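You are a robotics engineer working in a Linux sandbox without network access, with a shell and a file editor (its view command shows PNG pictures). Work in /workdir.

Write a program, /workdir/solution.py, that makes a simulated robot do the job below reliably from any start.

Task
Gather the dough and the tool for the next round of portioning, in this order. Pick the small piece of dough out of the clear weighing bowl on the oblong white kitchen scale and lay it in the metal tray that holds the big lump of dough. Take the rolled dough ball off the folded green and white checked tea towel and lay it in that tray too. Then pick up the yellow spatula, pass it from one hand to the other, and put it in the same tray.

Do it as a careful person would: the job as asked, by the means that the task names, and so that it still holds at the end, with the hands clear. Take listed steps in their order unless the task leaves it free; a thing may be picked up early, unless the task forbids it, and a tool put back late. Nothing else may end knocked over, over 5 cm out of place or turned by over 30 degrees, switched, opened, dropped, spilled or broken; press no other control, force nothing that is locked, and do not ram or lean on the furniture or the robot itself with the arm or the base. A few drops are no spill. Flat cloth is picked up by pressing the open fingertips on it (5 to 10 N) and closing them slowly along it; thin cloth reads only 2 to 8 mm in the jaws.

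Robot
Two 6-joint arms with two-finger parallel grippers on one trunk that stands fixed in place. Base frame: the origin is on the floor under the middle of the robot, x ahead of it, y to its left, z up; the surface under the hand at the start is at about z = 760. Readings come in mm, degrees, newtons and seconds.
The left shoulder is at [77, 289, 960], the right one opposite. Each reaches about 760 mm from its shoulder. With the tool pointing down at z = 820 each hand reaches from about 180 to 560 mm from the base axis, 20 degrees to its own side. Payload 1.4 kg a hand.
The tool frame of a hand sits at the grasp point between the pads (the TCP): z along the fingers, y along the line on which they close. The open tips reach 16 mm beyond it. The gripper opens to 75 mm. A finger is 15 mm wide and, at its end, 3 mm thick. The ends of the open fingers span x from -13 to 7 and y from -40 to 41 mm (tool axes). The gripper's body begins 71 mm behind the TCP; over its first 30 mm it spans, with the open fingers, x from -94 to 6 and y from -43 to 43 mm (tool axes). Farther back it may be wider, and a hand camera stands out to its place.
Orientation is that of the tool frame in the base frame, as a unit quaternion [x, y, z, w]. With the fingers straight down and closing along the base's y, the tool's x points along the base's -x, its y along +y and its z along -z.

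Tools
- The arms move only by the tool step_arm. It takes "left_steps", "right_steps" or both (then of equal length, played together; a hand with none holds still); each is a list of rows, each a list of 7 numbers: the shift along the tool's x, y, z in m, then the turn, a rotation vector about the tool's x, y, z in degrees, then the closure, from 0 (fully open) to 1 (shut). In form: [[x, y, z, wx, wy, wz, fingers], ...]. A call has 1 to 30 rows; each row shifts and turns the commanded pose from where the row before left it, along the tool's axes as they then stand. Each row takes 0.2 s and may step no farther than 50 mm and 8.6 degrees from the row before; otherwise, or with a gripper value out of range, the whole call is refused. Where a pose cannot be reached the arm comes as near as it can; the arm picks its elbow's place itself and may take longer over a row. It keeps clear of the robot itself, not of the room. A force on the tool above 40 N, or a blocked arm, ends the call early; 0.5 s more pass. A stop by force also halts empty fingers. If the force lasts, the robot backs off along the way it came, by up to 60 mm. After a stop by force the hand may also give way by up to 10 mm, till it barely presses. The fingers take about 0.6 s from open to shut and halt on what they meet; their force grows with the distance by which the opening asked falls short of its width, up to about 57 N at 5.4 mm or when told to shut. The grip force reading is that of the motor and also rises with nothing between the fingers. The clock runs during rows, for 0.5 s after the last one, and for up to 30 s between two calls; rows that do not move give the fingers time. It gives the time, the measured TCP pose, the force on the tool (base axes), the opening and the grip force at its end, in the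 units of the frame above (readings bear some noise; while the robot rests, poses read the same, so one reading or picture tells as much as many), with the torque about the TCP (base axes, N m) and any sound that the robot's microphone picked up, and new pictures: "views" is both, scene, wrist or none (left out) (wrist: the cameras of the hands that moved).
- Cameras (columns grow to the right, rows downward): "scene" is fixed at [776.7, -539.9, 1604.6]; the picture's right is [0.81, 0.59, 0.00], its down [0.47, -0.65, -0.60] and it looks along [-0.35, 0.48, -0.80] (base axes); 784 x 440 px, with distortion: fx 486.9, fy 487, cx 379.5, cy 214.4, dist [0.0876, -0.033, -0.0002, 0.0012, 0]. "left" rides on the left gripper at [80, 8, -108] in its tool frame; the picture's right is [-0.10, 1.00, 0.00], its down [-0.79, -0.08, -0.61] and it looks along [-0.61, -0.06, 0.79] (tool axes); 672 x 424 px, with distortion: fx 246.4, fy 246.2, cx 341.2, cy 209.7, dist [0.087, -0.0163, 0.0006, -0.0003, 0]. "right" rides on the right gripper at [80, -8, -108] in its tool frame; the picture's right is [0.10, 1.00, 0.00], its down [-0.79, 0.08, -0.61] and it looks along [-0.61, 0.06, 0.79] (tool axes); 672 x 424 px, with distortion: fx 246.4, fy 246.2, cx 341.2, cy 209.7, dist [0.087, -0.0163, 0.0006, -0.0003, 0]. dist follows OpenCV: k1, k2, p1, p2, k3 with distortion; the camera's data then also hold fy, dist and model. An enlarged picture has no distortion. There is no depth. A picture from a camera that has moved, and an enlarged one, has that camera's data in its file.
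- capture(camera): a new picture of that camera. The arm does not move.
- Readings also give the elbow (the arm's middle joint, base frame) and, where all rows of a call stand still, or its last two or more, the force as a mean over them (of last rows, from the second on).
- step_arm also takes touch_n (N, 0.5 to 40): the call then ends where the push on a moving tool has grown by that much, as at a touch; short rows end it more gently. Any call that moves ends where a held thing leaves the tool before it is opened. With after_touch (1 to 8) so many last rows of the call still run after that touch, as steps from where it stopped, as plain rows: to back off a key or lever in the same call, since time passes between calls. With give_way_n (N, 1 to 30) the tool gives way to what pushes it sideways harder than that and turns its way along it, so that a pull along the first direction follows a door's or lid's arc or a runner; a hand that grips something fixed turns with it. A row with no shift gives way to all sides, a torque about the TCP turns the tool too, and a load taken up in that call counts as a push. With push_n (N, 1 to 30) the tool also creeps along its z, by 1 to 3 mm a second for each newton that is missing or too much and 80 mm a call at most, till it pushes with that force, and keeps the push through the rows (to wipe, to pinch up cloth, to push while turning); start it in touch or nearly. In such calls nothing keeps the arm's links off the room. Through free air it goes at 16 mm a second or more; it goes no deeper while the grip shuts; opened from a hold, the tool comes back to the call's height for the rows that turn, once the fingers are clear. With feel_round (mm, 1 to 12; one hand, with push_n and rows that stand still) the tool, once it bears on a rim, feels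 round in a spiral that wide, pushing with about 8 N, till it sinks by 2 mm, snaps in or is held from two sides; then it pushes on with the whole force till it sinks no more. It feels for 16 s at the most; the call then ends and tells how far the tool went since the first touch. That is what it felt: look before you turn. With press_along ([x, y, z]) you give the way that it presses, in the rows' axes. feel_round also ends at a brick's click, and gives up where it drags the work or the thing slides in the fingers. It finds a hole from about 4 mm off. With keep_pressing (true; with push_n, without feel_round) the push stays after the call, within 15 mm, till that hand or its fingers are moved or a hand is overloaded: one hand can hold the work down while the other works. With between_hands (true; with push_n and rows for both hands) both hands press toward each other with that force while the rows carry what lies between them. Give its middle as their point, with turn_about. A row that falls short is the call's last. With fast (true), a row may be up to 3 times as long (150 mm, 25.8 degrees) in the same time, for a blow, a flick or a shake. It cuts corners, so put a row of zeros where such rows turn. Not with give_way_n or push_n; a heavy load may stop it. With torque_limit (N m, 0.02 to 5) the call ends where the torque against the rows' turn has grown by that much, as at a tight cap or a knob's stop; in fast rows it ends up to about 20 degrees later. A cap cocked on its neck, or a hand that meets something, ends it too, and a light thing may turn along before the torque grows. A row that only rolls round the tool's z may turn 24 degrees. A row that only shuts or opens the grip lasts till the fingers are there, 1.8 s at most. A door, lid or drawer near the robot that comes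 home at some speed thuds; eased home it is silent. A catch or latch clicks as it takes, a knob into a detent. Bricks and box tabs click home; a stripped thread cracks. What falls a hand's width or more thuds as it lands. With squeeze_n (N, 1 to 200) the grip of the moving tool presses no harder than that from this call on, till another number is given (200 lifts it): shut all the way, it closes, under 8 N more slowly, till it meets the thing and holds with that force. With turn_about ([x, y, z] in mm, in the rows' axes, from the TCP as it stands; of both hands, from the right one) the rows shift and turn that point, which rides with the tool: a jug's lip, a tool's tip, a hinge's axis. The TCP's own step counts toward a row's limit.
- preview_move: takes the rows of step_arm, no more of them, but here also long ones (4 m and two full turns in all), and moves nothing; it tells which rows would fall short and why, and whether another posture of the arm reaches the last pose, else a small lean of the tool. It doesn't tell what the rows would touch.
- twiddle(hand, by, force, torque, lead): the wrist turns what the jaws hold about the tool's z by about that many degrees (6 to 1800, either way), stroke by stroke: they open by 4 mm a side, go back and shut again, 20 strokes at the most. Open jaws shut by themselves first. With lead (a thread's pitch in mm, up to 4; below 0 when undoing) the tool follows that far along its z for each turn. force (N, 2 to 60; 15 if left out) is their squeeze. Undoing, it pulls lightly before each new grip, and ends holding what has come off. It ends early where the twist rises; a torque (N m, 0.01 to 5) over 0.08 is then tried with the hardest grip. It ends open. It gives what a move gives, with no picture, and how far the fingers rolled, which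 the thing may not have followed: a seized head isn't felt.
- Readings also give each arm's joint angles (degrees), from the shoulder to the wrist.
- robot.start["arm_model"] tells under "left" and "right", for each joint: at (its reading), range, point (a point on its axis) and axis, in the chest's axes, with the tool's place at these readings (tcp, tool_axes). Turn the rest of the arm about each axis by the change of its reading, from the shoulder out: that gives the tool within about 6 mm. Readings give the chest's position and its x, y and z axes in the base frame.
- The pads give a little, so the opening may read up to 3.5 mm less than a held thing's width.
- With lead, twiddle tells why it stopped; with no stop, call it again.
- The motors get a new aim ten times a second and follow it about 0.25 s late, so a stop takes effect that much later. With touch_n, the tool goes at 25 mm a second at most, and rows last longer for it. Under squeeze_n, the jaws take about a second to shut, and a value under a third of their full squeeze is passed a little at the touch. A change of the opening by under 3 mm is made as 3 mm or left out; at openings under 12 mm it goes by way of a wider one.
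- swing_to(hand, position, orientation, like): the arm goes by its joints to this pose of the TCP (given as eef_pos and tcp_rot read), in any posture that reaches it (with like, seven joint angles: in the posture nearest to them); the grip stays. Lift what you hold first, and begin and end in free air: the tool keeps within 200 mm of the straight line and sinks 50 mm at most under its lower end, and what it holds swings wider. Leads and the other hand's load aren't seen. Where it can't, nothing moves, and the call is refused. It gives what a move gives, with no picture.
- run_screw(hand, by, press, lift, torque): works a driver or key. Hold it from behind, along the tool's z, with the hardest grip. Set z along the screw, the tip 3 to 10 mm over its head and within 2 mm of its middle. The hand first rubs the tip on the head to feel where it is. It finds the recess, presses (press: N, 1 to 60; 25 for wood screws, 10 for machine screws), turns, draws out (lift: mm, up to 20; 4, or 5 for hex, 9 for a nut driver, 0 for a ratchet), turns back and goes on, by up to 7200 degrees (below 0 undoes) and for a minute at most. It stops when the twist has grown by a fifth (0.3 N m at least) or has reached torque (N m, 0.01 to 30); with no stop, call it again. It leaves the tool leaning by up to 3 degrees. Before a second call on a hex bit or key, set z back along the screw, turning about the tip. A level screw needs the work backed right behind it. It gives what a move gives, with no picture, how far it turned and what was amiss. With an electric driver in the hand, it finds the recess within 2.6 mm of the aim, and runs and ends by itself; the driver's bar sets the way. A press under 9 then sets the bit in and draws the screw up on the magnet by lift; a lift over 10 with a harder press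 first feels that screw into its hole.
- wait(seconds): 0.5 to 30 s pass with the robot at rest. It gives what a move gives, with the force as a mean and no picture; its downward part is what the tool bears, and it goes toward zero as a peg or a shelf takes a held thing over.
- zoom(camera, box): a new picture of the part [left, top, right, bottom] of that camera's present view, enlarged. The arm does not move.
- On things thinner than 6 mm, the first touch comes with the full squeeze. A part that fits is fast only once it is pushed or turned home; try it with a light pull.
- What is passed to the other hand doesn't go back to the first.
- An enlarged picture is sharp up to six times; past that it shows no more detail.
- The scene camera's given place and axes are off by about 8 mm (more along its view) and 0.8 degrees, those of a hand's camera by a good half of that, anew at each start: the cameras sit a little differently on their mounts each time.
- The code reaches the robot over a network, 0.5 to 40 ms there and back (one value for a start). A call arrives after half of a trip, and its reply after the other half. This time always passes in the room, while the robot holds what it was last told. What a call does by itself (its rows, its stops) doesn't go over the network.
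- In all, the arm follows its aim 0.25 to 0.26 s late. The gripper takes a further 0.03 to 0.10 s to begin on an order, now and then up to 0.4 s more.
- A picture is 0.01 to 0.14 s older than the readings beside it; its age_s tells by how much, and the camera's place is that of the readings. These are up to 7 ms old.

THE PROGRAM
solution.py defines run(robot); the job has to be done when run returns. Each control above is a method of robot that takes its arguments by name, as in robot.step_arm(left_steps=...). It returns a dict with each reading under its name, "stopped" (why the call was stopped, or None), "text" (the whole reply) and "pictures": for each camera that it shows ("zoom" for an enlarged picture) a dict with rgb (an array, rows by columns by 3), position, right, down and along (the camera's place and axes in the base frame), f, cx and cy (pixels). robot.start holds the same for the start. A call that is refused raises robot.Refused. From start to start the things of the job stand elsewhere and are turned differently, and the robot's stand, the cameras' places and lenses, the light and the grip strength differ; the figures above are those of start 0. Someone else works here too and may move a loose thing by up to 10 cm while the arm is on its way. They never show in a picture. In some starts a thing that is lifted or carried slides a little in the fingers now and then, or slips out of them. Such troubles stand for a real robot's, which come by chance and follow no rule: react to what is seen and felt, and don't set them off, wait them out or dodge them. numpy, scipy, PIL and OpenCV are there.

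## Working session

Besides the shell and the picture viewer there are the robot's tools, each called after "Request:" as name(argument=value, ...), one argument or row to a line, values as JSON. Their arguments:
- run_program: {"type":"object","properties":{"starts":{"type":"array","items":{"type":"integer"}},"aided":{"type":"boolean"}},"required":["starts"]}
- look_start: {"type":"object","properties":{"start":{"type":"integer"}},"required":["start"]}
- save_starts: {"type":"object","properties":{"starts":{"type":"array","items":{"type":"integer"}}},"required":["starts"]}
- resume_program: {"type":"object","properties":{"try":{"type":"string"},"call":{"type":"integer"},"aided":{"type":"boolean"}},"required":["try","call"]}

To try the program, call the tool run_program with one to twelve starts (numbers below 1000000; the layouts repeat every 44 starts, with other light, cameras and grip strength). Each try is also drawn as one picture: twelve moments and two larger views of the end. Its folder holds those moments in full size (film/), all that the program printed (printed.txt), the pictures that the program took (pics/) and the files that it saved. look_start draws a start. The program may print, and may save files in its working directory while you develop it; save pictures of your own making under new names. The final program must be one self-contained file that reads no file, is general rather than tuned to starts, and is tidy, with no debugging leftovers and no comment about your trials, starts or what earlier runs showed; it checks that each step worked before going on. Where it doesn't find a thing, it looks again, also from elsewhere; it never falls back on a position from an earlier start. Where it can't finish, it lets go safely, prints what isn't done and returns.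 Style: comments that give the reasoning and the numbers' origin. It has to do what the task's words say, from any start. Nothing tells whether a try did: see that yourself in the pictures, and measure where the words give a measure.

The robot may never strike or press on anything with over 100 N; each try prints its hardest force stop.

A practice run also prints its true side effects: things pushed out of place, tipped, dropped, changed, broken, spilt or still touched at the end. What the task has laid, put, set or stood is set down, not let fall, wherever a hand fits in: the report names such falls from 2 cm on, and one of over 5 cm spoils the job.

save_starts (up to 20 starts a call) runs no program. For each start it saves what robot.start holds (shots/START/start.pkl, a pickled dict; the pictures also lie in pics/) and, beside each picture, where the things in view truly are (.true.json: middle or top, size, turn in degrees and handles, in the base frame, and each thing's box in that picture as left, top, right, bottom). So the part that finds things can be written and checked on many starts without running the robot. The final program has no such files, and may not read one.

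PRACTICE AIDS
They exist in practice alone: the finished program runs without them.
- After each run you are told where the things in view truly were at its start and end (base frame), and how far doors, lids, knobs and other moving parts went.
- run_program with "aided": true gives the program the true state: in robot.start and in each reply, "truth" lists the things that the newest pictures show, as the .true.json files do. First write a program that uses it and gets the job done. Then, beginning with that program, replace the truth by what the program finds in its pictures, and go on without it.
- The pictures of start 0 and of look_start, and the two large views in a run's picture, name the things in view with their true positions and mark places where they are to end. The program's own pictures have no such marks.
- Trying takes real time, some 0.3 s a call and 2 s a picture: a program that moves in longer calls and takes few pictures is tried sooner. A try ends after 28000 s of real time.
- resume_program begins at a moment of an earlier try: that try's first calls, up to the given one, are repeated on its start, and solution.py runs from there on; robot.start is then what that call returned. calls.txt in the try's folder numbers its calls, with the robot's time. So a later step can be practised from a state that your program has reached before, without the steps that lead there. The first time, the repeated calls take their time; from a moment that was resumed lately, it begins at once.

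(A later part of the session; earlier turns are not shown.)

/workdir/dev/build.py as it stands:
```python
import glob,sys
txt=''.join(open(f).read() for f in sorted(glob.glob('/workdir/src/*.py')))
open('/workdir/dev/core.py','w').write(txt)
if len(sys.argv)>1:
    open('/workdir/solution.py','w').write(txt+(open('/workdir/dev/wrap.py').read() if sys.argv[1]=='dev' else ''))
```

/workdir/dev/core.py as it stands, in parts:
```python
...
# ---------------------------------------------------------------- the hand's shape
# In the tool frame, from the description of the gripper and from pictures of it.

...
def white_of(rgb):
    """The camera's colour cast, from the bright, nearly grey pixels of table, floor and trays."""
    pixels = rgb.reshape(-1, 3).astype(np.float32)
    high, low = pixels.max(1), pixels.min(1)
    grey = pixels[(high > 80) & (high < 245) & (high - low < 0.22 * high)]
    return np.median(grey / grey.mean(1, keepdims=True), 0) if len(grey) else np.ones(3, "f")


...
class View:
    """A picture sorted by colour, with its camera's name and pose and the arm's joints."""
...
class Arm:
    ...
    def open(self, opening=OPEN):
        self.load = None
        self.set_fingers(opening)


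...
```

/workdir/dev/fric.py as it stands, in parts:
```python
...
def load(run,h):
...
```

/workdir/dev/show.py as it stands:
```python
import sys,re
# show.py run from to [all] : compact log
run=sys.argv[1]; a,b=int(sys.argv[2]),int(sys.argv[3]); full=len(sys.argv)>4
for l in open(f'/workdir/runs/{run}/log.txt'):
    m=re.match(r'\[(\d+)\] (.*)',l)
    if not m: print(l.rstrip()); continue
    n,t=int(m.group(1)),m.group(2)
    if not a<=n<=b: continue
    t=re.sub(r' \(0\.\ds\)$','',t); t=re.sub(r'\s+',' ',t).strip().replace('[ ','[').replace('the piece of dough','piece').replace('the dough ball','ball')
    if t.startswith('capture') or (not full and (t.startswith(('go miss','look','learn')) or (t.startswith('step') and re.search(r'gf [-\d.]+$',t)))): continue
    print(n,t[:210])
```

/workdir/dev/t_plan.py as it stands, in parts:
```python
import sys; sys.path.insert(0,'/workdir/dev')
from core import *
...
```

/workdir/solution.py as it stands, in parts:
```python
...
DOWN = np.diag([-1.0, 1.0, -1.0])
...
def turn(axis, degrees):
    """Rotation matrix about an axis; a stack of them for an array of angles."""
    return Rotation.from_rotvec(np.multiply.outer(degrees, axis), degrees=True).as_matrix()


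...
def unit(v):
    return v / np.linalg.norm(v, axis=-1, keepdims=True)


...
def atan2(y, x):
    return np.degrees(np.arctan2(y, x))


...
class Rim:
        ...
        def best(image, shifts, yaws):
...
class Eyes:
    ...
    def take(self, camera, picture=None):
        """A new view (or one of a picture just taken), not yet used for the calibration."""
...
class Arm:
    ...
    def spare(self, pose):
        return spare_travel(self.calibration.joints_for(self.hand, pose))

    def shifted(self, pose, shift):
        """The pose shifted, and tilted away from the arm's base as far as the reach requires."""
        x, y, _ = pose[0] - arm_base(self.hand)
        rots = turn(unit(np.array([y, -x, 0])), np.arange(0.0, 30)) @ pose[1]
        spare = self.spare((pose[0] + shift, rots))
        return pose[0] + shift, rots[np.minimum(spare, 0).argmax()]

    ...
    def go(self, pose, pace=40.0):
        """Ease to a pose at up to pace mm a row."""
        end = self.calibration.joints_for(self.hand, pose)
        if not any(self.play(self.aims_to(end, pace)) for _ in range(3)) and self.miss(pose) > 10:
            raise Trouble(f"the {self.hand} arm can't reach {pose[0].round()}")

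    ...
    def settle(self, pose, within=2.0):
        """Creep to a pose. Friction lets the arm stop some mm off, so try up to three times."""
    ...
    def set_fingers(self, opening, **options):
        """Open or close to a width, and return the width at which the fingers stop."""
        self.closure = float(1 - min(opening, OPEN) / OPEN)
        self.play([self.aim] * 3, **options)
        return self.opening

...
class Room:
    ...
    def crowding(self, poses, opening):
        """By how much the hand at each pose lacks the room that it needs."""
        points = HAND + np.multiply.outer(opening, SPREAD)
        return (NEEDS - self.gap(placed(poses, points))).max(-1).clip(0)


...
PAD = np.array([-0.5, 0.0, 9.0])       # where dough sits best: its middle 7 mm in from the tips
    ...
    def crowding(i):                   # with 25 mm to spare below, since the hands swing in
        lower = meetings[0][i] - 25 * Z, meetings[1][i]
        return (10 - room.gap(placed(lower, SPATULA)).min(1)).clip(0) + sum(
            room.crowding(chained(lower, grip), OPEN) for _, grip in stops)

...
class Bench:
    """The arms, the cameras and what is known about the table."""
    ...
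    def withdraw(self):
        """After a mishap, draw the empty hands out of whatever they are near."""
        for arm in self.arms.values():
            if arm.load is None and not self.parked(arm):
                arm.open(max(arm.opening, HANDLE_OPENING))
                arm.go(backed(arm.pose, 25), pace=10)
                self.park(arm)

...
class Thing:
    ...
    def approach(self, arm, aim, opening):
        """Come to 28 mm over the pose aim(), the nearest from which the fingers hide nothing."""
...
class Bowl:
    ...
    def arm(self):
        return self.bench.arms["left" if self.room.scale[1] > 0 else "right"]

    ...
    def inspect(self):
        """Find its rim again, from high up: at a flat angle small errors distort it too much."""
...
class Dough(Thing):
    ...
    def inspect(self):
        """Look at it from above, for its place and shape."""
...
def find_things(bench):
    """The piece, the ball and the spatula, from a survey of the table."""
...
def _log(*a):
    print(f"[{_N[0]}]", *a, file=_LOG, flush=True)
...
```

View /workdir/runs/017_start7/film.png

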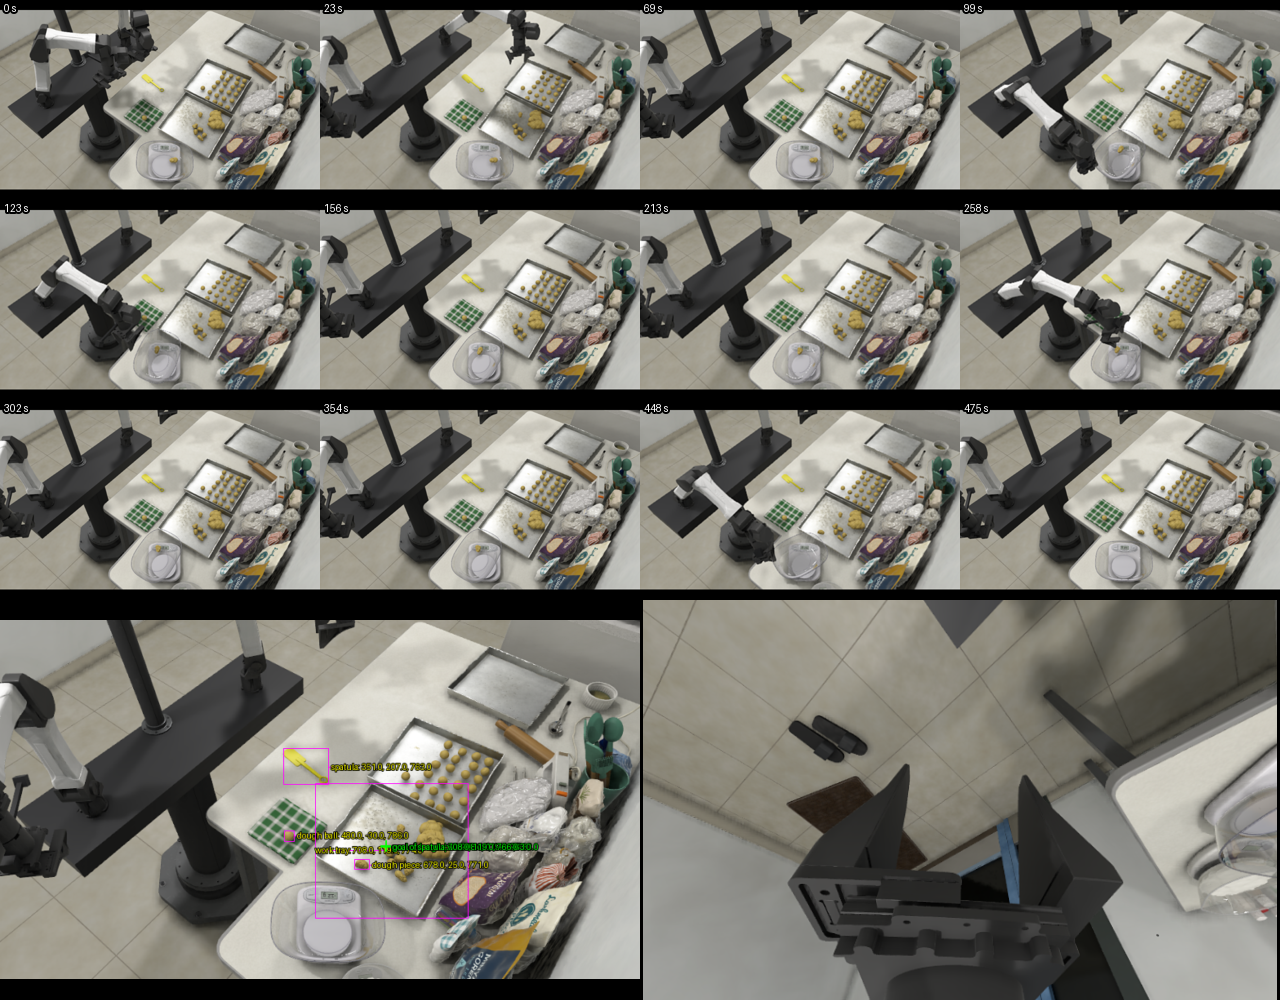

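```bash
cd /workdir; python dev/show.py 017_start7 16 185 | grep -v "(moved)\|plan_dough_place\|grip inf\|223. -463\|tray scene" | sed "s/\[('weighing bowl', //" | cut -c1-165; ls runs/017_start4/pics | grep png | tr '\n' ' '
```

```text
16 fit bowl scene reach 85 -> [729.3 -176.9 34. ] 0.59 [722.0, -178.0, 833.0], -144.0)] (1.6s)
16 plan_pass left give [1. -0. 12.5] take [52.5 -0. -8.6] meet [500. -60. 895.] (1.6s)
16 plan_dough_grip 12.9 right [742.4 -138.8 827.3] tilt 51 q [14. 73. 36. 18. -12. -37.] radius 13.0 focus [0. 0. 0.] crowd 0.0 open 40
17 travel right [716.8 -124. 925. ] tilt 50 q [14. 64. 31. 32. 3. 1.] miss [0.5 2.3 0.6]
18 spot piece right True mark None used False [751.3 -136.9 813.5] err [8.3 -0.9 1.5]
19 travel right [578. -254.7 1050. ] tilt 40 q [4. 26. 62. 49. 3. 2.] miss [-0. -2. -2.5]
22 fit bowl right reach 45 -> [726.3 -222.9 142. ] 0.29 [722.0, -178.0, 833.0], -144.0)]
22 fit bowl scene reach 45 -> [728.3 -176.9 34. ] 0.59 [722.0, -178.0, 833.0], -144.0)]
22 plan_dough_grip 12.5 right [741.7 -137.6 826.9] tilt 54 q [16. 71. 41. 14. -19. -41.] radius 13.0 focus [0. 0. 0.] crowd 0.0 open 40
22 plan_bowl_turn 2.8 [698.8 -182.4 94. ] (2.9s)
22 plan_stroke right [607. -201.2 857.3] tilt 30 q [13. 48. 67. 45. -23. -90.] from [728.3 -176.9 34. ] to [698.8 -182.4 94. ] goal [698.8 -182.4 94. ]
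23 travel right [590.6 -185.4 896.1] tilt 30 q [15. 43. 66. 52. -23. -92.] miss [1.8 -1.6 -0.1]
25 settle right miss [-2.3 -1.3 0.2] rot [-0.2 0.2 -0.1]
35 travel right [578. -254.7 1050. ] tilt 40 q [4. 26. 62. 48. 3. 1.] miss [-1.1 -1.7 -4.5]
39 fit bowl right reach 45 -> [686.8 -174.4 101.5] 0.40 [683.0, -178.0, 833.0], -74.0)]
39 fit bowl scene reach 45 -> [689.8 -180.4 105.5] 0.58 [683.0, -178.0, 833.0], -74.0)]
39 plan_stroke right [598. -179.8 858.3] tilt 18 q [17. 47. 68. 44. 1. 87.] from [689.8 -180.4 105.5] to [698.8 -182.4 94. ] goal [698.8 -182.4 94. ]
41 travel right [584.5 -183. 901.1] tilt 18 q [17. 42. 68. 49. 1. 87.] miss [1.8 -0.8 2.4]
44 settle right miss [-0.5 1.3 0.5] rot [0.1 0. 0.2]
50 travel right [572.1 -209.7 1050. ] tilt 30 q [9. 43. 30. 74. 3. 1.] miss [-3.1 -0.4 9.7]
54 fit bowl right reach 45 -> [693.8 -179.4 94. ] 0.59 [691.0, -179.0, 833.0], -85.0)]
54 fit bowl scene reach 45 -> [695.8 -178.4 94.5] 0.57 [691.0, -179.0, 833.0], -85.0)]
54 plan_dough_grip 1.0 right [665.7 -140.7 822. ] tilt 33 q [14. 66. 41. 36. 3. 1.] radius 13.0 focus [0. 0. 0.] crowd 0.0 open 40
55 travel right [658.9 -139.5 925. ] tilt 40 q [14. 52. 47. 37. 3. 1.] miss [3.7 -2. 2.6]
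56 spot piece right True mark 41 used True [664.8 -136. 813.5] err [-1.2 3. 1.5] size 15.1 slim 1.75
56 plan_dough_grip 66.7 left [654.3 -129.5 824.5] tilt 68 q [-35. 83. 31. 1. -7. -22.] radius 11.5 focus [3.2 -15.2 0. ] crowd 52.2 open 40
56 plan_dough_grip 5.6 right [660.2 -136.6 824.4] tilt 33 q [15. 64. 45. 35. -4. -19.] radius 11.5 focus [3.2 -15.2 0. ] crowd 0.0 open 51
57 travel right [639.9 -142.1 894.4] tilt 33 q [15. 54. 47. 42. -4. -19.] miss [-1.6 -1.8 -2.6]
58 spot piece right True mark 41 used True [664.2 -136.2 815.1] err [-1.8 2.8 3.1] size 8.7 slim 4.20
61 spot piece right False mark 41 used False [664.2 -136.2 815.1] err [-1.8 2.8 3.1]
63 settle right miss [1.4 -0.2 1. ] rot [-0. -0.4 -0. ]
66 follow_grip False [3.9 -0. 11.6]
71 withdraw
72 spot piece scene True mark None used False [663.6 -133.9 813.5] err [-2.4 5.1 1.5]
72 plan_dough_grip 60.4 left [655.3 -125.9 823.6] tilt 67 q [-34. 84. 28. 4. -4. 17.] radius 11.5 focus [3.2 -15.2 0. ] crowd 47.6 open 46
72 plan_dough_grip 5.6 right [659. -134.5 824.4] tilt 33 q [15. 64. 45. 35. -4. -19.] radius 11.5 focus [3.2 -15.2 0. ] crowd 0.0 open 51
73 travel right [658.9 -139.5 925. ] tilt 40 q [14. 52. 47. 37. 3. 1.] miss [2.9 0.2 2.3]
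74 spot piece right True mark 42 used True [662.3 -137.6 813.5] err [-3.7 1.4 1.5] size 14.6 slim 1.37
75 travel right [552.4 -213.2 1050. ] tilt 30 q [9. 34. 46. 67. 3. 1.] miss [-0.2 -1. 1.8]
78 fit bowl right reach 45 -> [692.8 -180.4 92. ] 0.52 [691.0, -179.0, 833.0], -85.0)]
78 fit bowl scene reach 45 -> [696.8 -177.4 94.5] 0.58 [691.0, -179.0, 833.0], -85.0)]
78 plan_dough_grip 3.3 right [657.7 -137.2 822.1] tilt 30 q [16. 72. 29. 48. -8. -18.] radius 12.4 focus [5.9 -9.5 0. ] crowd 0.1 open 45
78 plan_dough_grip 56.2 left [653.6 -130.7 822.7] tilt 67 q [-35. 84. 27. 4. -10. -18.] radius 12.4 focus [5.9 -9.5 0. ] crowd 46.8 open 39
78 plan_dough_grip 3.3 right [657.7 -137.2 822.1] tilt 30 q [16. 72. 29. 48. -8. -18.] radius 12.4 focus [5.9 -9.5 0. ] crowd 0.1 open 45
79 travel right [637.4 -142.7 892.1] tilt 30 q [16. 61. 33. 54. -8. -18.] miss [1.3 0.3 0.5]
80 spot piece right True mark 42 used True [673. -137.5 811. ] err [7. 1.5 -1. ] size 10.2 slim 2.30
83 spot piece right False mark 42 used False [673. -137.5 811. ] err [7. 1.5 -1. ]
84 step r 24 rows -> [643.2 -142.8 812.7] F [3.3 1.1 8.6] w 44.8 gf 0.0 heard: click
85 step r 15 rows -> [639.9 -143.7 812.5] F [2.8 1.7 7.1] w 44.8 gf 0.2 heard: click
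91 withdraw
91 plan_dough_grip 2.6 right [667.6 -136.6 819.3] tilt 36 q [17. 67. 41. 36. -13. -23.] radius 12.4 focus [5.9 -9.5 0. ] crowd 0.5 open 44
92 travel right [658.9 -139.5 925. ] tilt 40 q [14. 52. 48. 37. 3. 1.] miss [2. -0.3 1.1]
93 spot piece right True mark 42 used False [673. -137.5 811. ] err [21. 4.5 -1. ]
94 travel right [572.1 -209.7 1050. ] tilt 30 q [9. 43. 30. 74. 3. 1.] miss [1.8 0.6 0. ]
97 fit bowl right reach 45 -> [684.8 -178.4 96. ] 0.58 [679.0, -179.0, 833.0], -83.0)]
97 fit bowl scene reach 45 -> [685.8 -178.4 97. ] 0.61 [679.0, -179.0, 833.0], -83.0)]
97 plan_dough_grip 2.3 right [667.3 -134.8 818.7] tilt 42 q [20. 67. 43. 35. -26. -37.] radius 12.4 focus [5.9 -9.5 0. ] crowd 0.5 open 42
97 plan_dough_grip 2.3 right [667.3 -134.8 818.7] tilt 42 q [20. 67. 43. 35. -26. -37.] radius 12.4 focus [5.9 -9.5 0. ] crowd 0.5 open 42
98 travel right [647.1 -140.3 888.7] tilt 42 q [20. 56. 47. 41. -26. -37.] miss [3.5 -1.2 2.3]
99 spot piece right False mark 42 used False [673. -137.5 811. ] err [21. 4.5 -1. ]
102 spot piece right False mark 42 used False [673. -137.5 811. ] err [21. 4.5 -1. ]
104 settle right miss [-0.4 0.5 -0.8] rot [0. -0.2 0.2]
107 follow_grip False [-0.5 -0. 9.8]
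112 withdraw
113 spot piece scene True mark None used False [674.1 -137. 813.5] err [22.1 -3. 1.5]
113 plan_dough_grip 1.8 right [668.3 -134.3 821.2] tilt 42 q [20. 67. 42. 36. -26. -37.] radius 12.4 focus [5.9 -9.5 0. ] crowd 0.0 open 42
114 travel right [658.9 -139.5 925. ] tilt 40 q [14. 52. 48. 37. 3. 1.] miss [3.5 0.6 2.3]
115 spot piece right True mark None used False [674.1 -137. 813.5] err [22.1 -3. 1.5]
116 travel right [572.1 -209.7 1050. ] tilt 30 q [9. 43. 31. 74. 3. 1.] miss [-1.2 2.1 0.4]
119 fit bowl right reach 45 -> [684.8 -178.4 96. ] 0.57 [679.0, -178.0, 833.0], -84.0)]
119 fit bowl scene reach 45 -> [685.8 -178.4 97. ] 0.61 [679.0, -178.0, 833.0], -84.0)]
119 plan_dough_grip 1.8 right [668.3 -134.3 821.2] tilt 42 q [20. 67. 42. 36. -26. -37.] radius 12.4 focus [5.9 -9.5 0. ] crowd 0.0 open 42
119 plan_dough_grip 1.8 right [668.3 -134.3 821.2] tilt 42 q [20. 67. 42. 36. -26. -37.] radius 12.4 focus [5.9 -9.5 0. ] crowd 0.0 open 42
120 travel right [648.1 -139.8 891.2] tilt 42 q [20. 57. 46. 42. -26. -37.] miss [4.1 0.2 0. ]
121 spot piece right False mark None used False [674.1 -137. 813.5] err [22.1 -3. 1.5]
124 spot piece right False mark None used False [674.1 -137. 813.5] err [22.1 -3. 1.5]
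127 settle right miss [0.7 1.4 7. ] rot [0.3 -0.3 0.1]
130 follow_grip False [5.2 -0. 15.2]
134 withdraw
135 spot piece scene True mark None used False [675.1 -135.2 813.5] err [24.1 -1.2 1.5]
135 plan_dough_grip 1.9 right [669.1 -133. 821.2] tilt 42 q [19. 64. 47. 31. -23. -31.] radius 12.4 focus [5.9 -9.5 0. ] crowd 0.0 open 42
136 travel right [658.9 -139.5 925. ] tilt 40 q [14. 52. 48. 37. 3. 1.] miss [1.6 -0.6 1.8]
137 spot piece right True mark 43 used True [653.7 -131.5 813.5] err [2.7 2.5 1.5] size 15.1 slim 1.36
138 travel right [572.1 -209.7 1050. ] tilt 30 q [9. 43. 31. 74. 3. 1.] miss [4.9 -0.7 -3.1]
141 fit bowl right reach 45 -> [684.8 -178.4 97. ] 0.59 [679.0, -178.0, 833.0], -83.0)]
141 fit bowl scene reach 45 -> [685.8 -179.4 97.5] 0.60 [679.0, -178.0, 833.0], -83.0)]
141 plan_dough_grip 2.7 right [649.5 -131.4 824.1] tilt 30 q [16. 65. 42. 41. -8. -29.] radius 12.9 focus [8.6 -7.8 0. ] crowd 0.0 open 42
141 plan_dough_grip 46.5 left [645. -127.6 819.4] tilt 66 q [-38. 82. 31. 3. 13. 14.] radius 12.9 focus [8.6 -7.8 0. ] crowd 42.5 open 41
141 plan_dough_grip 2.7 right [649.5 -131.4 824.1] tilt 30 q [16. 65. 42. 41. -8. -29.] radius 12.9 focus [8.6 -7.8 0. ] crowd 0.0 open 42
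142 travel right [629.3 -137.1 894.1] tilt 30 q [16. 56. 44. 49. -8. -29.] miss [0.4 -1.9 0.9]
143 spot piece right True mark 43 used True [659.3 -132.6 810.8] err [8.3 1.4 -1.2] size 11.1 slim 1.87
146 spot piece right False mark 43 used False [659.3 -132.6 810.8] err [8.3 1.4 -1.2]
147 settle right miss [1.2 0.5 1.1] rot [-0. -0.5 -0.1]
150 follow_grip True [5.2 0. 12.7]
153 travel right [667.3 18.2 829.1] tilt 50 q [28. 67. 47. 13. 2. 0.] miss [-1.7 1. 0.5]
155 follow_grip True [5.2 0. 12.7]
156 settle right miss [0.2 -0.6 2.2] rot [0.1 -0.4 -0. ]
161 spot piece right True mark 44 used True [676.9 22. 773.5] err [-1.1 -3. 2.5] size 12.7 slim 1.44
161 deliver piece done (27.7s)
163 travel right [552.4 -213.2 1050. ] tilt 30 q [9. 34. 46. 67. 3. 0.] miss [-0.3 1.3 4.4]
166 fit bowl right reach 45 -> [686.8 -178.4 97.5] 0.61 [678.0, -178.0, 833.0], -83.0)]
166 fit bowl scene reach 45 -> [685.8 -179.4 97.5] 0.60 [678.0, -178.0, 833.0], -83.0)]
166 plan_stroke right [653.2 -297.2 856.7] tilt 35 q [-5. 53. 60. 31. 14. -17.] from [686.8 -178.4 97.5] to [728.3 -176.9 34. ] goal [728.3 -176.9 34. ]
167 travel right [628.4 -303.5 893.8] tilt 35 q [-6. 45. 67. 33. 14. -17.] miss [1.4 -0.8 2.1]
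169 settle right miss [-0.1 -1.7 0.9] rot [0.1 -0. 0. ]
180 travel right [572.1 -209.7 1050. ] tilt 30 q [9. 43. 31. 73. 3. 1.] miss [-3.7 -2.5 8.8]
184 fit bowl right reach 45 -> [731.3 -180.9 37. ] 0.57 [720.0, -181.0, 833.0], -143.0)]
184 fit bowl scene reach 45 -> [726.3 -179.9 35.5] 0.59 [720.0, -181.0, 833.0], -143.0)]
184 withdraw
184 cpu 46.802573031
000_left.png 000_right.png 000_scene.png 004_scene.png 007_left.png 009_left.png 012_left.png 016_right.png 019_right.png 021_right.png 024_right.png 026_right.png 029_scene.png 032_right.png 035_right.png 040_right.png 047_scene.png 050_right.png 052_right.png 055_scene.png 058_right.png 061_right.png 067_right.png 072_scene.png 073_right.png 080_right.png 083_right.png 085_scene.png 
```

```bash
cd /workdir; cat > dev/capt.py <<'E'
"""capt.py out run n n n [run n n]: hand pictures of calls with the dough mask beside"""
import sys,pickle,cv2,numpy as np
sys.path.insert(0,'/workdir/dev'); from core import *
out=sys.argv[1]; tiles=[]
for a in sys.argv[2:]:
    if 'start' in a: rec=pickle.load(open(f'/workdir/runs/{a}/rec.pkl','rb')); run=a; continue
    n=int(a); cam=rec[n][1]['camera']; p=rec[n][2]['pictures'][cam]; v=View(cam,None,p,white_of(rec[0][2]['pictures'][cam]['rgb']))
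    im=p['rgb'].copy(); m=v.dough&~ndimage.binary_erosion(v.dough); im[m]=(255,0,0)
    im=cv2.resize(im[0:260,176:496] if cam!='scene' else im,(480,390),interpolation=cv2.INTER_CUBIC); cv2.putText(im,f'{run} {n}',(3,14),0,0.5,(0,0,255),1); tiles.append(im[...,::-1])
while len(tiles)%3: tiles.append(tiles[0]*0)
cv2.imwrite(out,np.vstack([np.hstack(tiles[i:i+3]) for i in range(0,len(tiles),3)]))
E
python dev/capt.py dev/m1.png 017_start7 18 58 61 80 99 102 017_start4 24 27 017_start5 18; python dev/show.py 017_start5 14 30 | grep "spot\|fit\|travel" | cut -c1-150
```

```text
14 travel right [427.7 67.7 940. ] tilt 25 q [43. 48. 41. 67. 16. 46.] miss [-2.8 -2.6 -9.5]
16 travel right [296.7 207.5 940. ] tilt 33 q [66. 47. 46. 53. -16. -46.] miss [1.2 -1.2 -0.5]
17 fit tray scene reach 125 -> [551. 378. 49.5] 0.69 (2.0s)
17 fit tray scene reach 125 -> [326. 561.7 48.5] 0.61 (2.2s)
17 fit bowl scene reach 85 -> [774.3 174.1 81. ] 0.41 [] (1.5s)
19 travel right [223. -463. 1020.] tilt 0 q [-45. 3. 92. 86. -0. 1.] miss [-1.9 1.6 0.1]
20 travel left [670.6 192.3 925. ] tilt 40 q [-11. 62. 30. 46. 2. 0.] miss [1.1 1.2 0.2]
21 spot piece left False mark None used False [758.3 220.1 813.5] err [-4.7 2.1 1.5]
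24 travel left [223. 463. 1020.] tilt 0 q [44. 1. 96. 83. 1. 0.] miss [2.1 1. -1. ]
25 spot piece scene True mark None used False [758.3 220.1 813.5] err [-4.7 2.1 1.5]
26 travel left [670.6 192.3 925. ] tilt 40 q [-11. 61. 31. 46. 2. 0.] miss [0.3 1.9 -1.7]
27 spot piece left False mark None used False [758.3 220.1 813.5] err [-4.7 2.1 1.5]
30 travel left [223. 463. 1020.] tilt 0 q [44. 1. 96. 83. 1. 0.] miss [1. -0.5 -0.9]Traceback (most recent call last):
  File "/workdir/dev/capt.py", line 7, in <module>
    n=int(a); cam=rec[n][1]['camera']; p=rec[n][2]['pictures'][cam]; v=View(cam,None,p,white_of(rec[0][2]['pictures'][cam]['rgb']))
                  ~~~~~~~~~^^^^^^^^^^
KeyError: 'camera'
```

View /workdir/dev/m1.png

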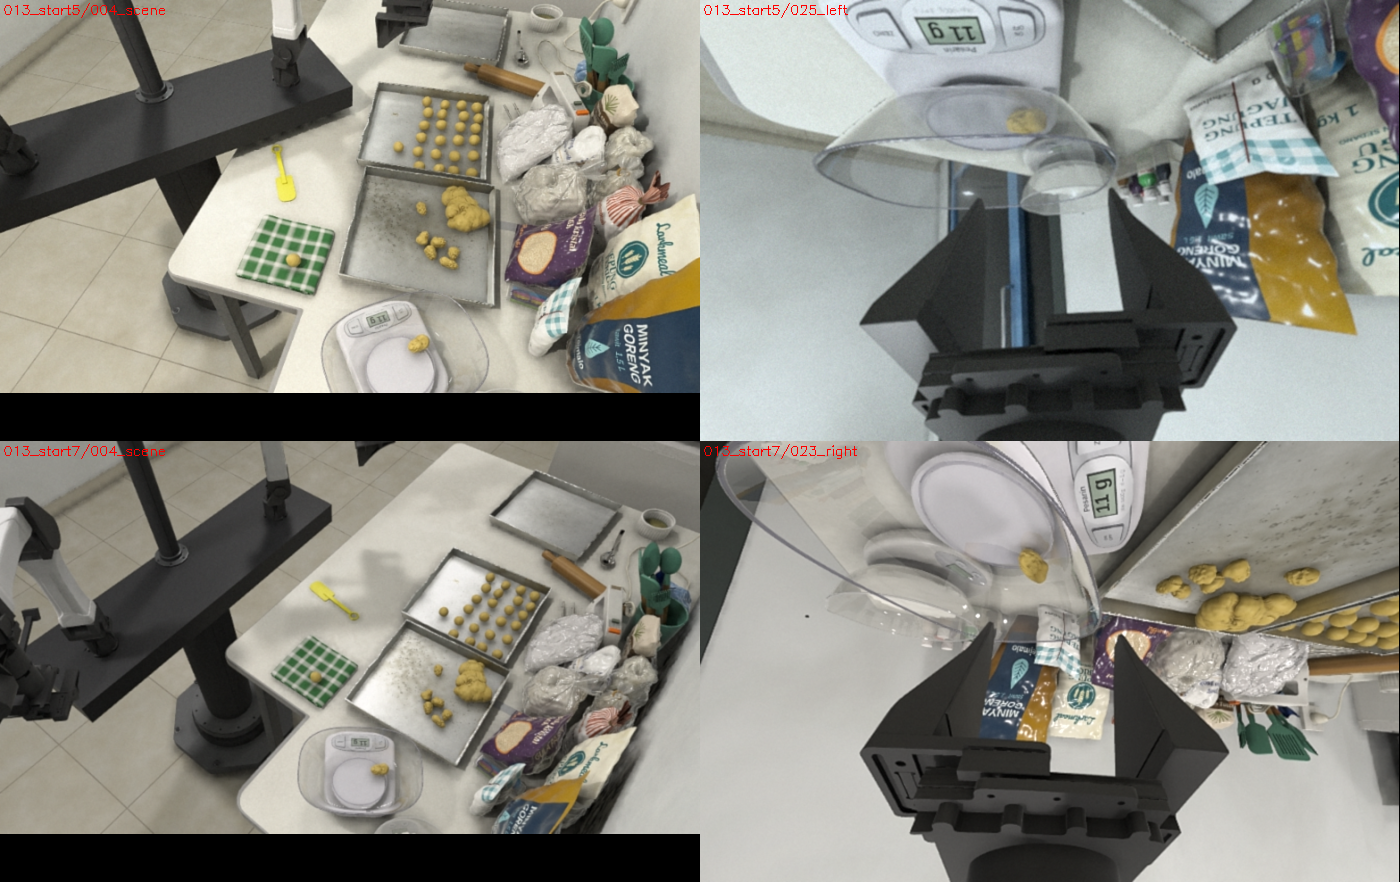

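```bash
cd /workdir; python dev/capt.py dev/m1.png 017_start7 18 58 61 80 99 102 017_start4 24 27 017_start5 21
```

```text
(no output)
```

View /workdir/dev/m1.png

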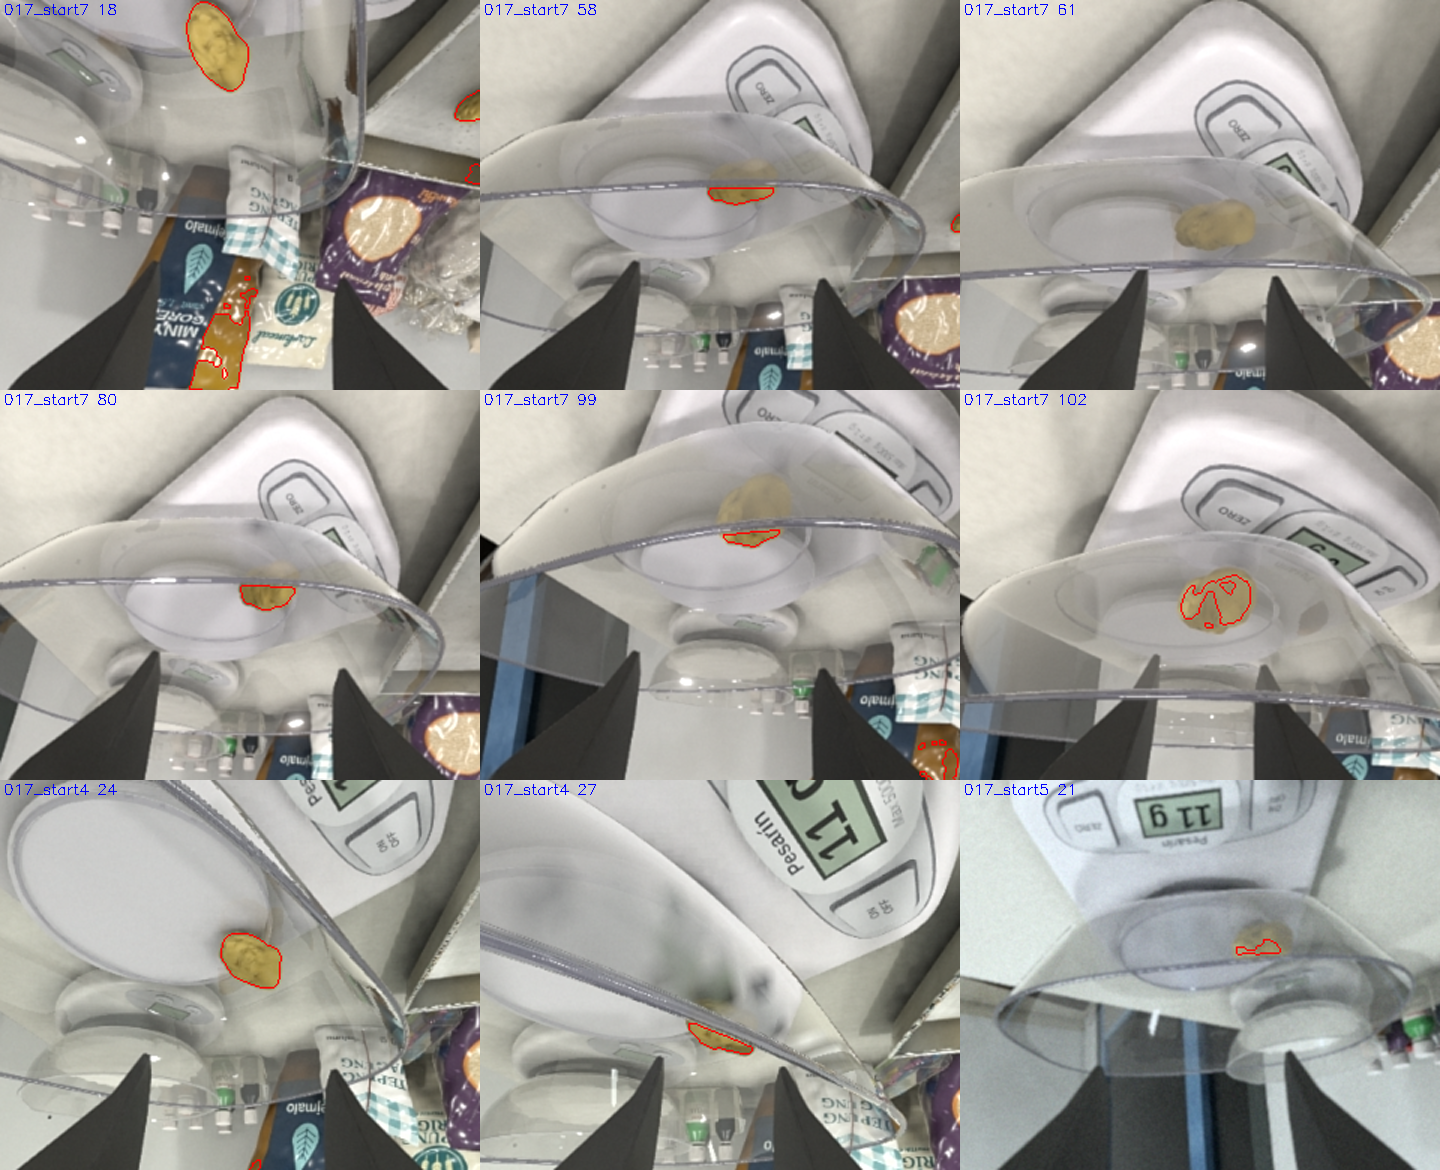

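```bash
cd /workdir; python dev/capt.py dev/m1.png 017_start4 18 31 38 52 017_start7 56 66 74 143 150; python dev/show.py 017_start4 27 31 all | cut -c1-150;  python dev/show.py 017_start7 61 66 all | cut -c1-150; python dev/show.py 017_start7 83 86 all | cut -c1-150
```

```text
27 look ('right', 5, 0)
27 spot piece right True mark 50 used True [695.4 -326.7 814.3] err [2.4 9.3 2.3] size 7.9 slim 4.12
28 step r 10 rows -> [686.1 -336.7 825.8] F [-8. -0.3 -0.5] w 48.1 gf 0.1
28 go miss [0.3 0.6 0.4]
28 settle right miss [0.3 0.6 0.4] rot [0.2 0.2 0.1]
29 step r 4 rows -> [688.9 -337.1 823.7] F [1.3 0.2 0.3] w 20.8 gf 0.1
30 step r 9 rows -> [689.4 -336.3 853. ] F [-4.4 -0.4 0.8] w 20.8 gf 0.1
30 go miss [1.2 0.1 -0.5]
31 follow_grip False [2.4 -0. 11.7]
61 look ('right', 3, 0)
61 spot piece right False mark 41 used False [664.2 -136.2 815.1] err [-1.8 2.8 3.1]
62 step r 11 rows -> [656. -141. 837.9] F [-8.3 -2.3 -0.4] w 51.7 gf 0.0
62 go miss [0.3 -2.1 0.3]
63 step r 4 rows -> [656.8 -138.5 838.2] F [-8.1 -2.6 0. ] w 51.7 gf 0.1
63 go miss [1.4 -0.2 1. ]
63 settle right miss [1.4 -0.2 1. ] rot [-0. -0.4 -0. ]
64 step r 4 rows -> [657.1 -136.9 836.2] F [2.6 0.4 0.5] w 21.9 gf 0.8
65 step r 9 rows -> [656. -136.9 869.4] F [-2. -0.7 -2.5] w 21.9 gf 0.1
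65 go miss [-0.9 -0.2 2.8]
66 follow_grip False [3.9 -0. 11.6]
83 look ('right', 2, 0)
83 spot piece right False mark 42 used False [673. -137.5 811. ] err [7. 1.5 -1. ]
84 step r 24 rows -> [643.2 -142.8 812.7] F [3.3 1.1 8.6] w 44.8 gf 0.0 heard: click
84 go miss [-19.5 -5.3 -15.9]
85 step r 15 rows -> [639.9 -143.7 812.5] F [2.8 1.7 7.1] w 44.8 gf 0.2 heard: click
85 go miss [-23. -6.4 -15.8]
86 step r 10 rows -> [640.2 -144.2 813.3] F [3.7 1.6 5.1] w 44.8 gf 0.0
86 go miss [-22.7 -6.3 -14.7]
```

View /workdir/dev/m1.png

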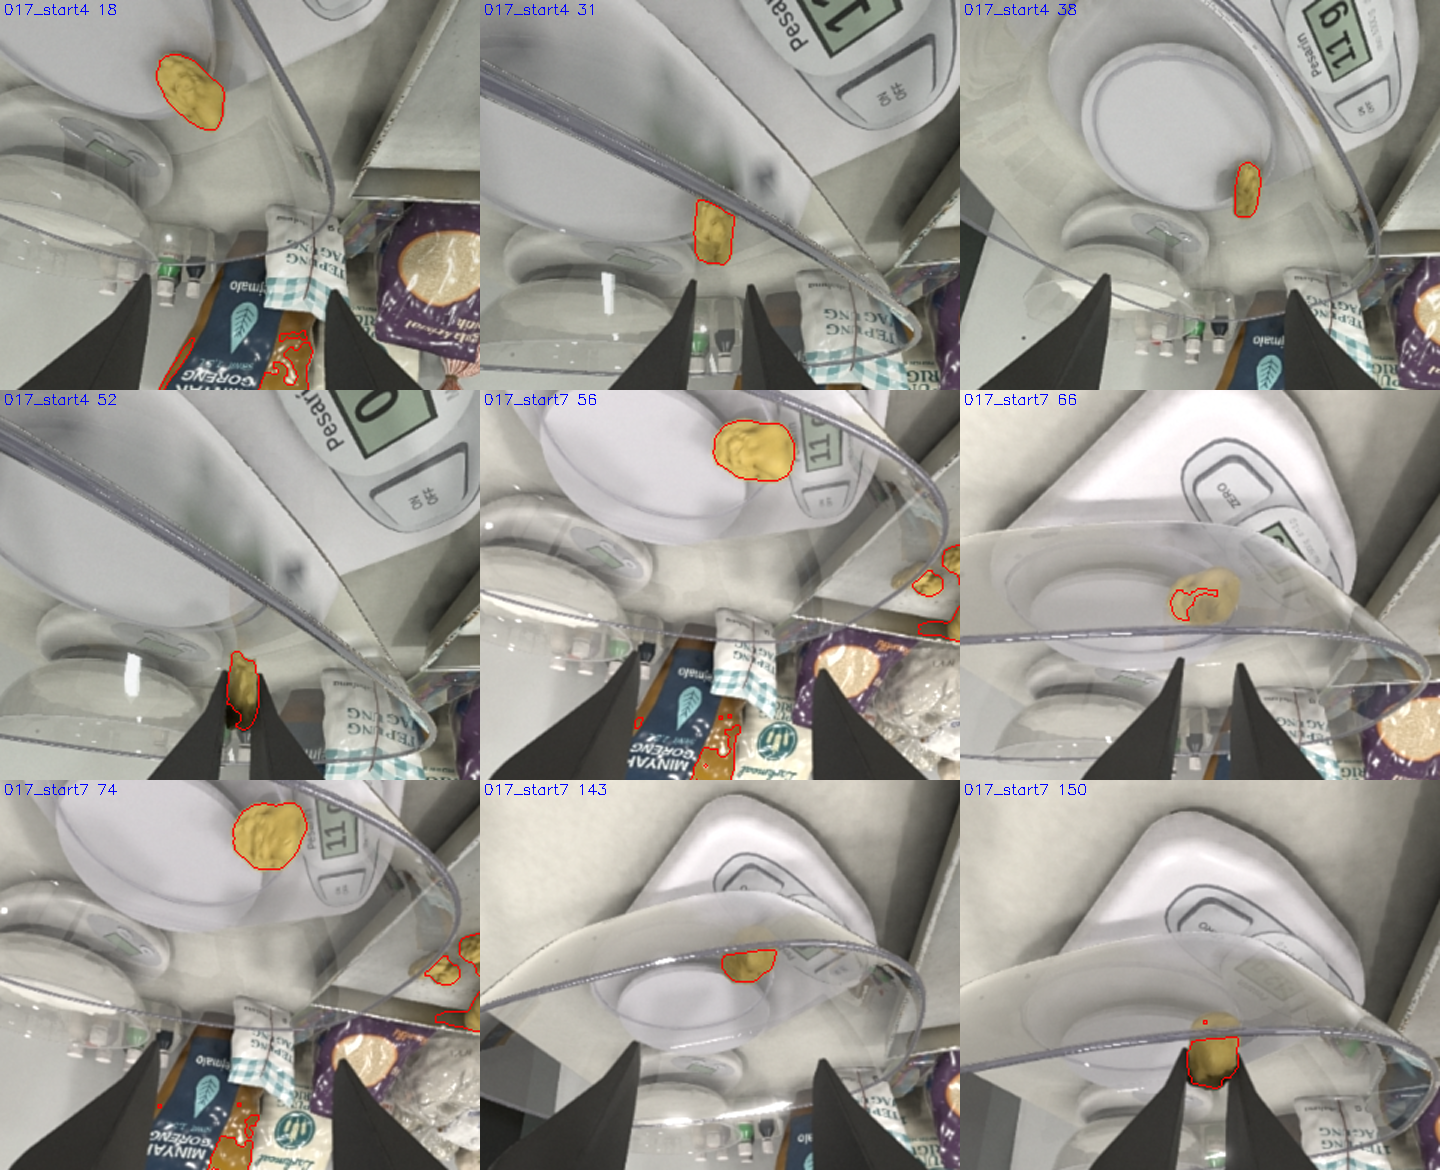

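```bash
cd /workdir; cat > dev/exp4.py <<'E'

def _run(robot):
    bench = Bench(robot); piece, ball, spatula = find_things(bench); piece.inspect(); arm = bench.arms["right"]
    f = unit(piece.focus); best = None
    for s in (1, -1):
        rot = turn(Z, atan2(s * f[1], s * f[0]) + ASKEW) @ DOWN
        pose = arm.shifted((piece.place - rot @ PAD, rot), 0 * Z)
        c = bench.room.crowding(pose, 50.) - min(arm.spare(pose), 5)
        if best is None or c < best[0]: best = c, pose
    pose = best[1]; _log("pose", best[0], piece.radius, piece.focus)
    off = pose[0] - piece.place
    piece.approach(arm, lambda: (piece.place + off, pose[1]), 50); arm.settle((piece.place + off, pose[1]))
    for w in (38, 32, 28, 24.5, 21, 17.5):
        arm.set_fingers(w); bench.eyes.take("right")
    arm.go(arm.shifted(arm.pose, 8 * Z), pace=10); bench.eyes.take("right")
    arm.go(arm.shifted(arm.pose, 20 * Z), pace=10); bench.eyes.take("right")
    arm.go(arm.shifted(arm.pose, -27 * Z), pace=10); arm.open(45); bench.eyes.take("right")
    bench.withdraw()
ASKEW = 35
E
python dev/build.py dev; cat dev/exp4.py >> solution.py
```

```text
(no output)
```

Request:
run_program(
  starts=[16],
  aided=true,
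)

```text
start 16: the program ran to its end; ended at 139 s after 59 calls; force stops 0; side effects: none; picture: runs/018_start16/film.png
truly, at the start (base frame, mm): dough piece middle [253.0, -727.0, 812.0]; work tray top [408.0, -522.0, 763.0], turned -131.0 degrees; dough ball middle [142.0, -467.0, 786.0]; spatula middle [231.0, -135.0, 763.0], turned -88.0 degrees; work tray middle [408.0, -522.0, 774.0], turned -131.0 degrees; folded tea towel middle [142.0, -431.0, 768.0], turned -135.0 degrees; dough ball middle [503.0, -294.0, 773.0]; dough piece middle [445.0, -475.0, 770.0]; dough ball middle [510.0, -372.0, 774.0]; dough ball middle [535.0, -330.0, 774.0]; dough piece middle [403.0, -540.0, 773.0]; dough ball middle [545.0, -402.0, 773.0]; dough piece middle [397.0, -574.0, 771.0]; dough piece middle [422.0, -563.0, 772.0]; dough ball middle [570.0, -294.0, 772.0]; dough ball middle [567.0, -358.0, 772.0]
truly, at the end (base frame, mm): dough piece middle [256.0, -733.0, 813.0]; work tray top [408.0, -522.0, 763.0], turned -131.0 degrees; dough ball middle [142.0, -467.0, 786.0]; spatula middle [231.0, -135.0, 763.0], turned -88.0 degrees; work tray middle [408.0, -522.0, 774.0], turned -131.0 degrees; folded tea towel middle [142.0, -431.0, 768.0], turned -135.0 degrees; scale zero button middle [180.0, -644.0, 787.0], slid to -0.0 (shut 0.0, open 2.0); scale power button middle [267.0, -658.0, 787.0], slid to -0.0 (shut 0.0, open 2.0); dough piece middle [403.0, -540.0, 773.0]; dough piece middle [397.0, -574.0, 771.0]; dough piece middle [422.0, -563.0, 772.0]; dough piece middle [445.0, -475.0, 770.0]; weighing bowl middle [211.0, -747.0, 833.0], turned 170.0 degrees; dough piece middle [412.0, -613.0, 770.0]; kitchen scale middle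 [213.0, -713.0, 780.0], turned 171.0 degrees; dough piece middle [435.0, -598.0, 771.0]
truly, parts that move: scale zero button slides from 0 (shut) to 2 (open) mm: -0 at the start, -0 to -0 on the way, -0 at the end; scale power button slides from 0 (shut) to 2 (open) mm: -0 at the start, -0 to -0 on the way, -0 at the end; round scale tare button slides from 0 (shut) to 2 (open) mm: -0 at the start, -0 to -0 on the way, -0 at the end; round scale power button slides from 0 (shut) to 2 (open) mm: -0 at the start, -0 to -0 on the way, -0 at the end
```

```bash
cd /workdir; python dev/show.py 018_start16 0 60 all | grep "learn\|spot\|pose\|settle\|step r 4" | cut -c1-150; N=$(grep "capture right" runs/018_start16/log.txt | tail -10 | sed 's/\[\([0-9]*\)\].*/\1/' | tr '\n' ' '); echo $N; sed -i 's/im\[0:260,176:496\]/im[Y0:Y0+H,X0:X0+W]/; s/^out=sys.argv\[1\]/import os; X0,Y0,W,H=eval(os.environ.get("BOX","176,0,320,260")); out=sys.argv[1]/' dev/capt.py; BOX=256,110,160,130 python dev/capt.py dev/m1.png 018_start16 $(echo $N | cut -d' ' -f2-)
```

```text
3 learn ('scene', 32, 16, 16, [3.5, 3.5])
9 learn ('right', 27, 0, 16, [3.5, 3.5])
9 learn ('right', 29, 16, 21, [3.5, 1.34])
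9 learn ('right', 22, 13, 25, [3.5, 1.02])
9 learn ('right', 14, 10, 27, [3.5, 1.01])
16 learn ('left', 15, 0, 27, [3.51, 1.01])
16 learn ('left', 12, 0, 27, [3.51, 1.01])
16 learn ('left', 10, 0, 27, [3.52, 1.01])
16 learn ('left', 7, 0, 27, [3.52, 1.01])
18 learn ('left', 10, 0, 27, [3.52, 1.01])
20 learn ('left', 14, 5, 28, [1.31, 1.01])
23 learn ('left', 16, 8, 30, [1.17, 1.0])
27 spot piece right True mark 30 used True [249.4 -726.2 813.5] err [-3.6 0.8 1.5] size 15.4 slim 1.65
27 pose -5.0 11.98248466653905 [-15.8 0.4 0. ]
29 spot piece right True mark 30 used True [251.3 -727.8 812.6] err [-1.7 -0.8 0.6] size 15.4 slim 1.61
30 step r 4 rows -> [242.7 -725.8 894.2] F [1.5 -4.8 0.3] w 50.0 gf 0.1
32 spot piece right True mark 30 used True [251.5 -727.9 812.4] err [-1.5 -0.9 0.4] size 15.4 slim 1.57
35 settle right miss [-1. 2.7 4.1] rot [0.4 0. -0. ]
36 step r 4 rows -> [251. -742.8 825.7] F [0.6 -3.6 6.5] w 37.8 gf 0.1
38 step r 4 rows -> [251. -742.4 825.7] F [0.4 -3.2 4.8] w 32.0 gf 0.9
40 step r 4 rows -> [250.9 -742.1 825.8] F [0.9 -4. 6.2] w 28.0 gf 0.4
42 step r 4 rows -> [251.1 -742.6 825.9] F [-1. -0.5 4.1] w 25.2 gf 0.2
44 step r 4 rows -> [251.3 -742.1 825.7] F [-2. 3.4 4.2] w 21.6 gf 1.6
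46 step r 4 rows -> [251.6 -742.8 825.9] F [0.5 -2.8 5.2] w 17.8 gf 0.3
53 step r 4 rows -> [252. -746.4 827. ] F [-0.8 3. -0.2] w 44.8 gf 0.0
55 step r 4 rows -> [252. -746.4 827. ] F [-0.5 1.3 0.5] w 44.8 gf 0.1
59 step r 4 rows -> [224. -472.4 1016.5] F [1.9 -2.9 1.1] w 74.8 gf 0.1
32 37 39 41 43 45 47 49 51 54
```

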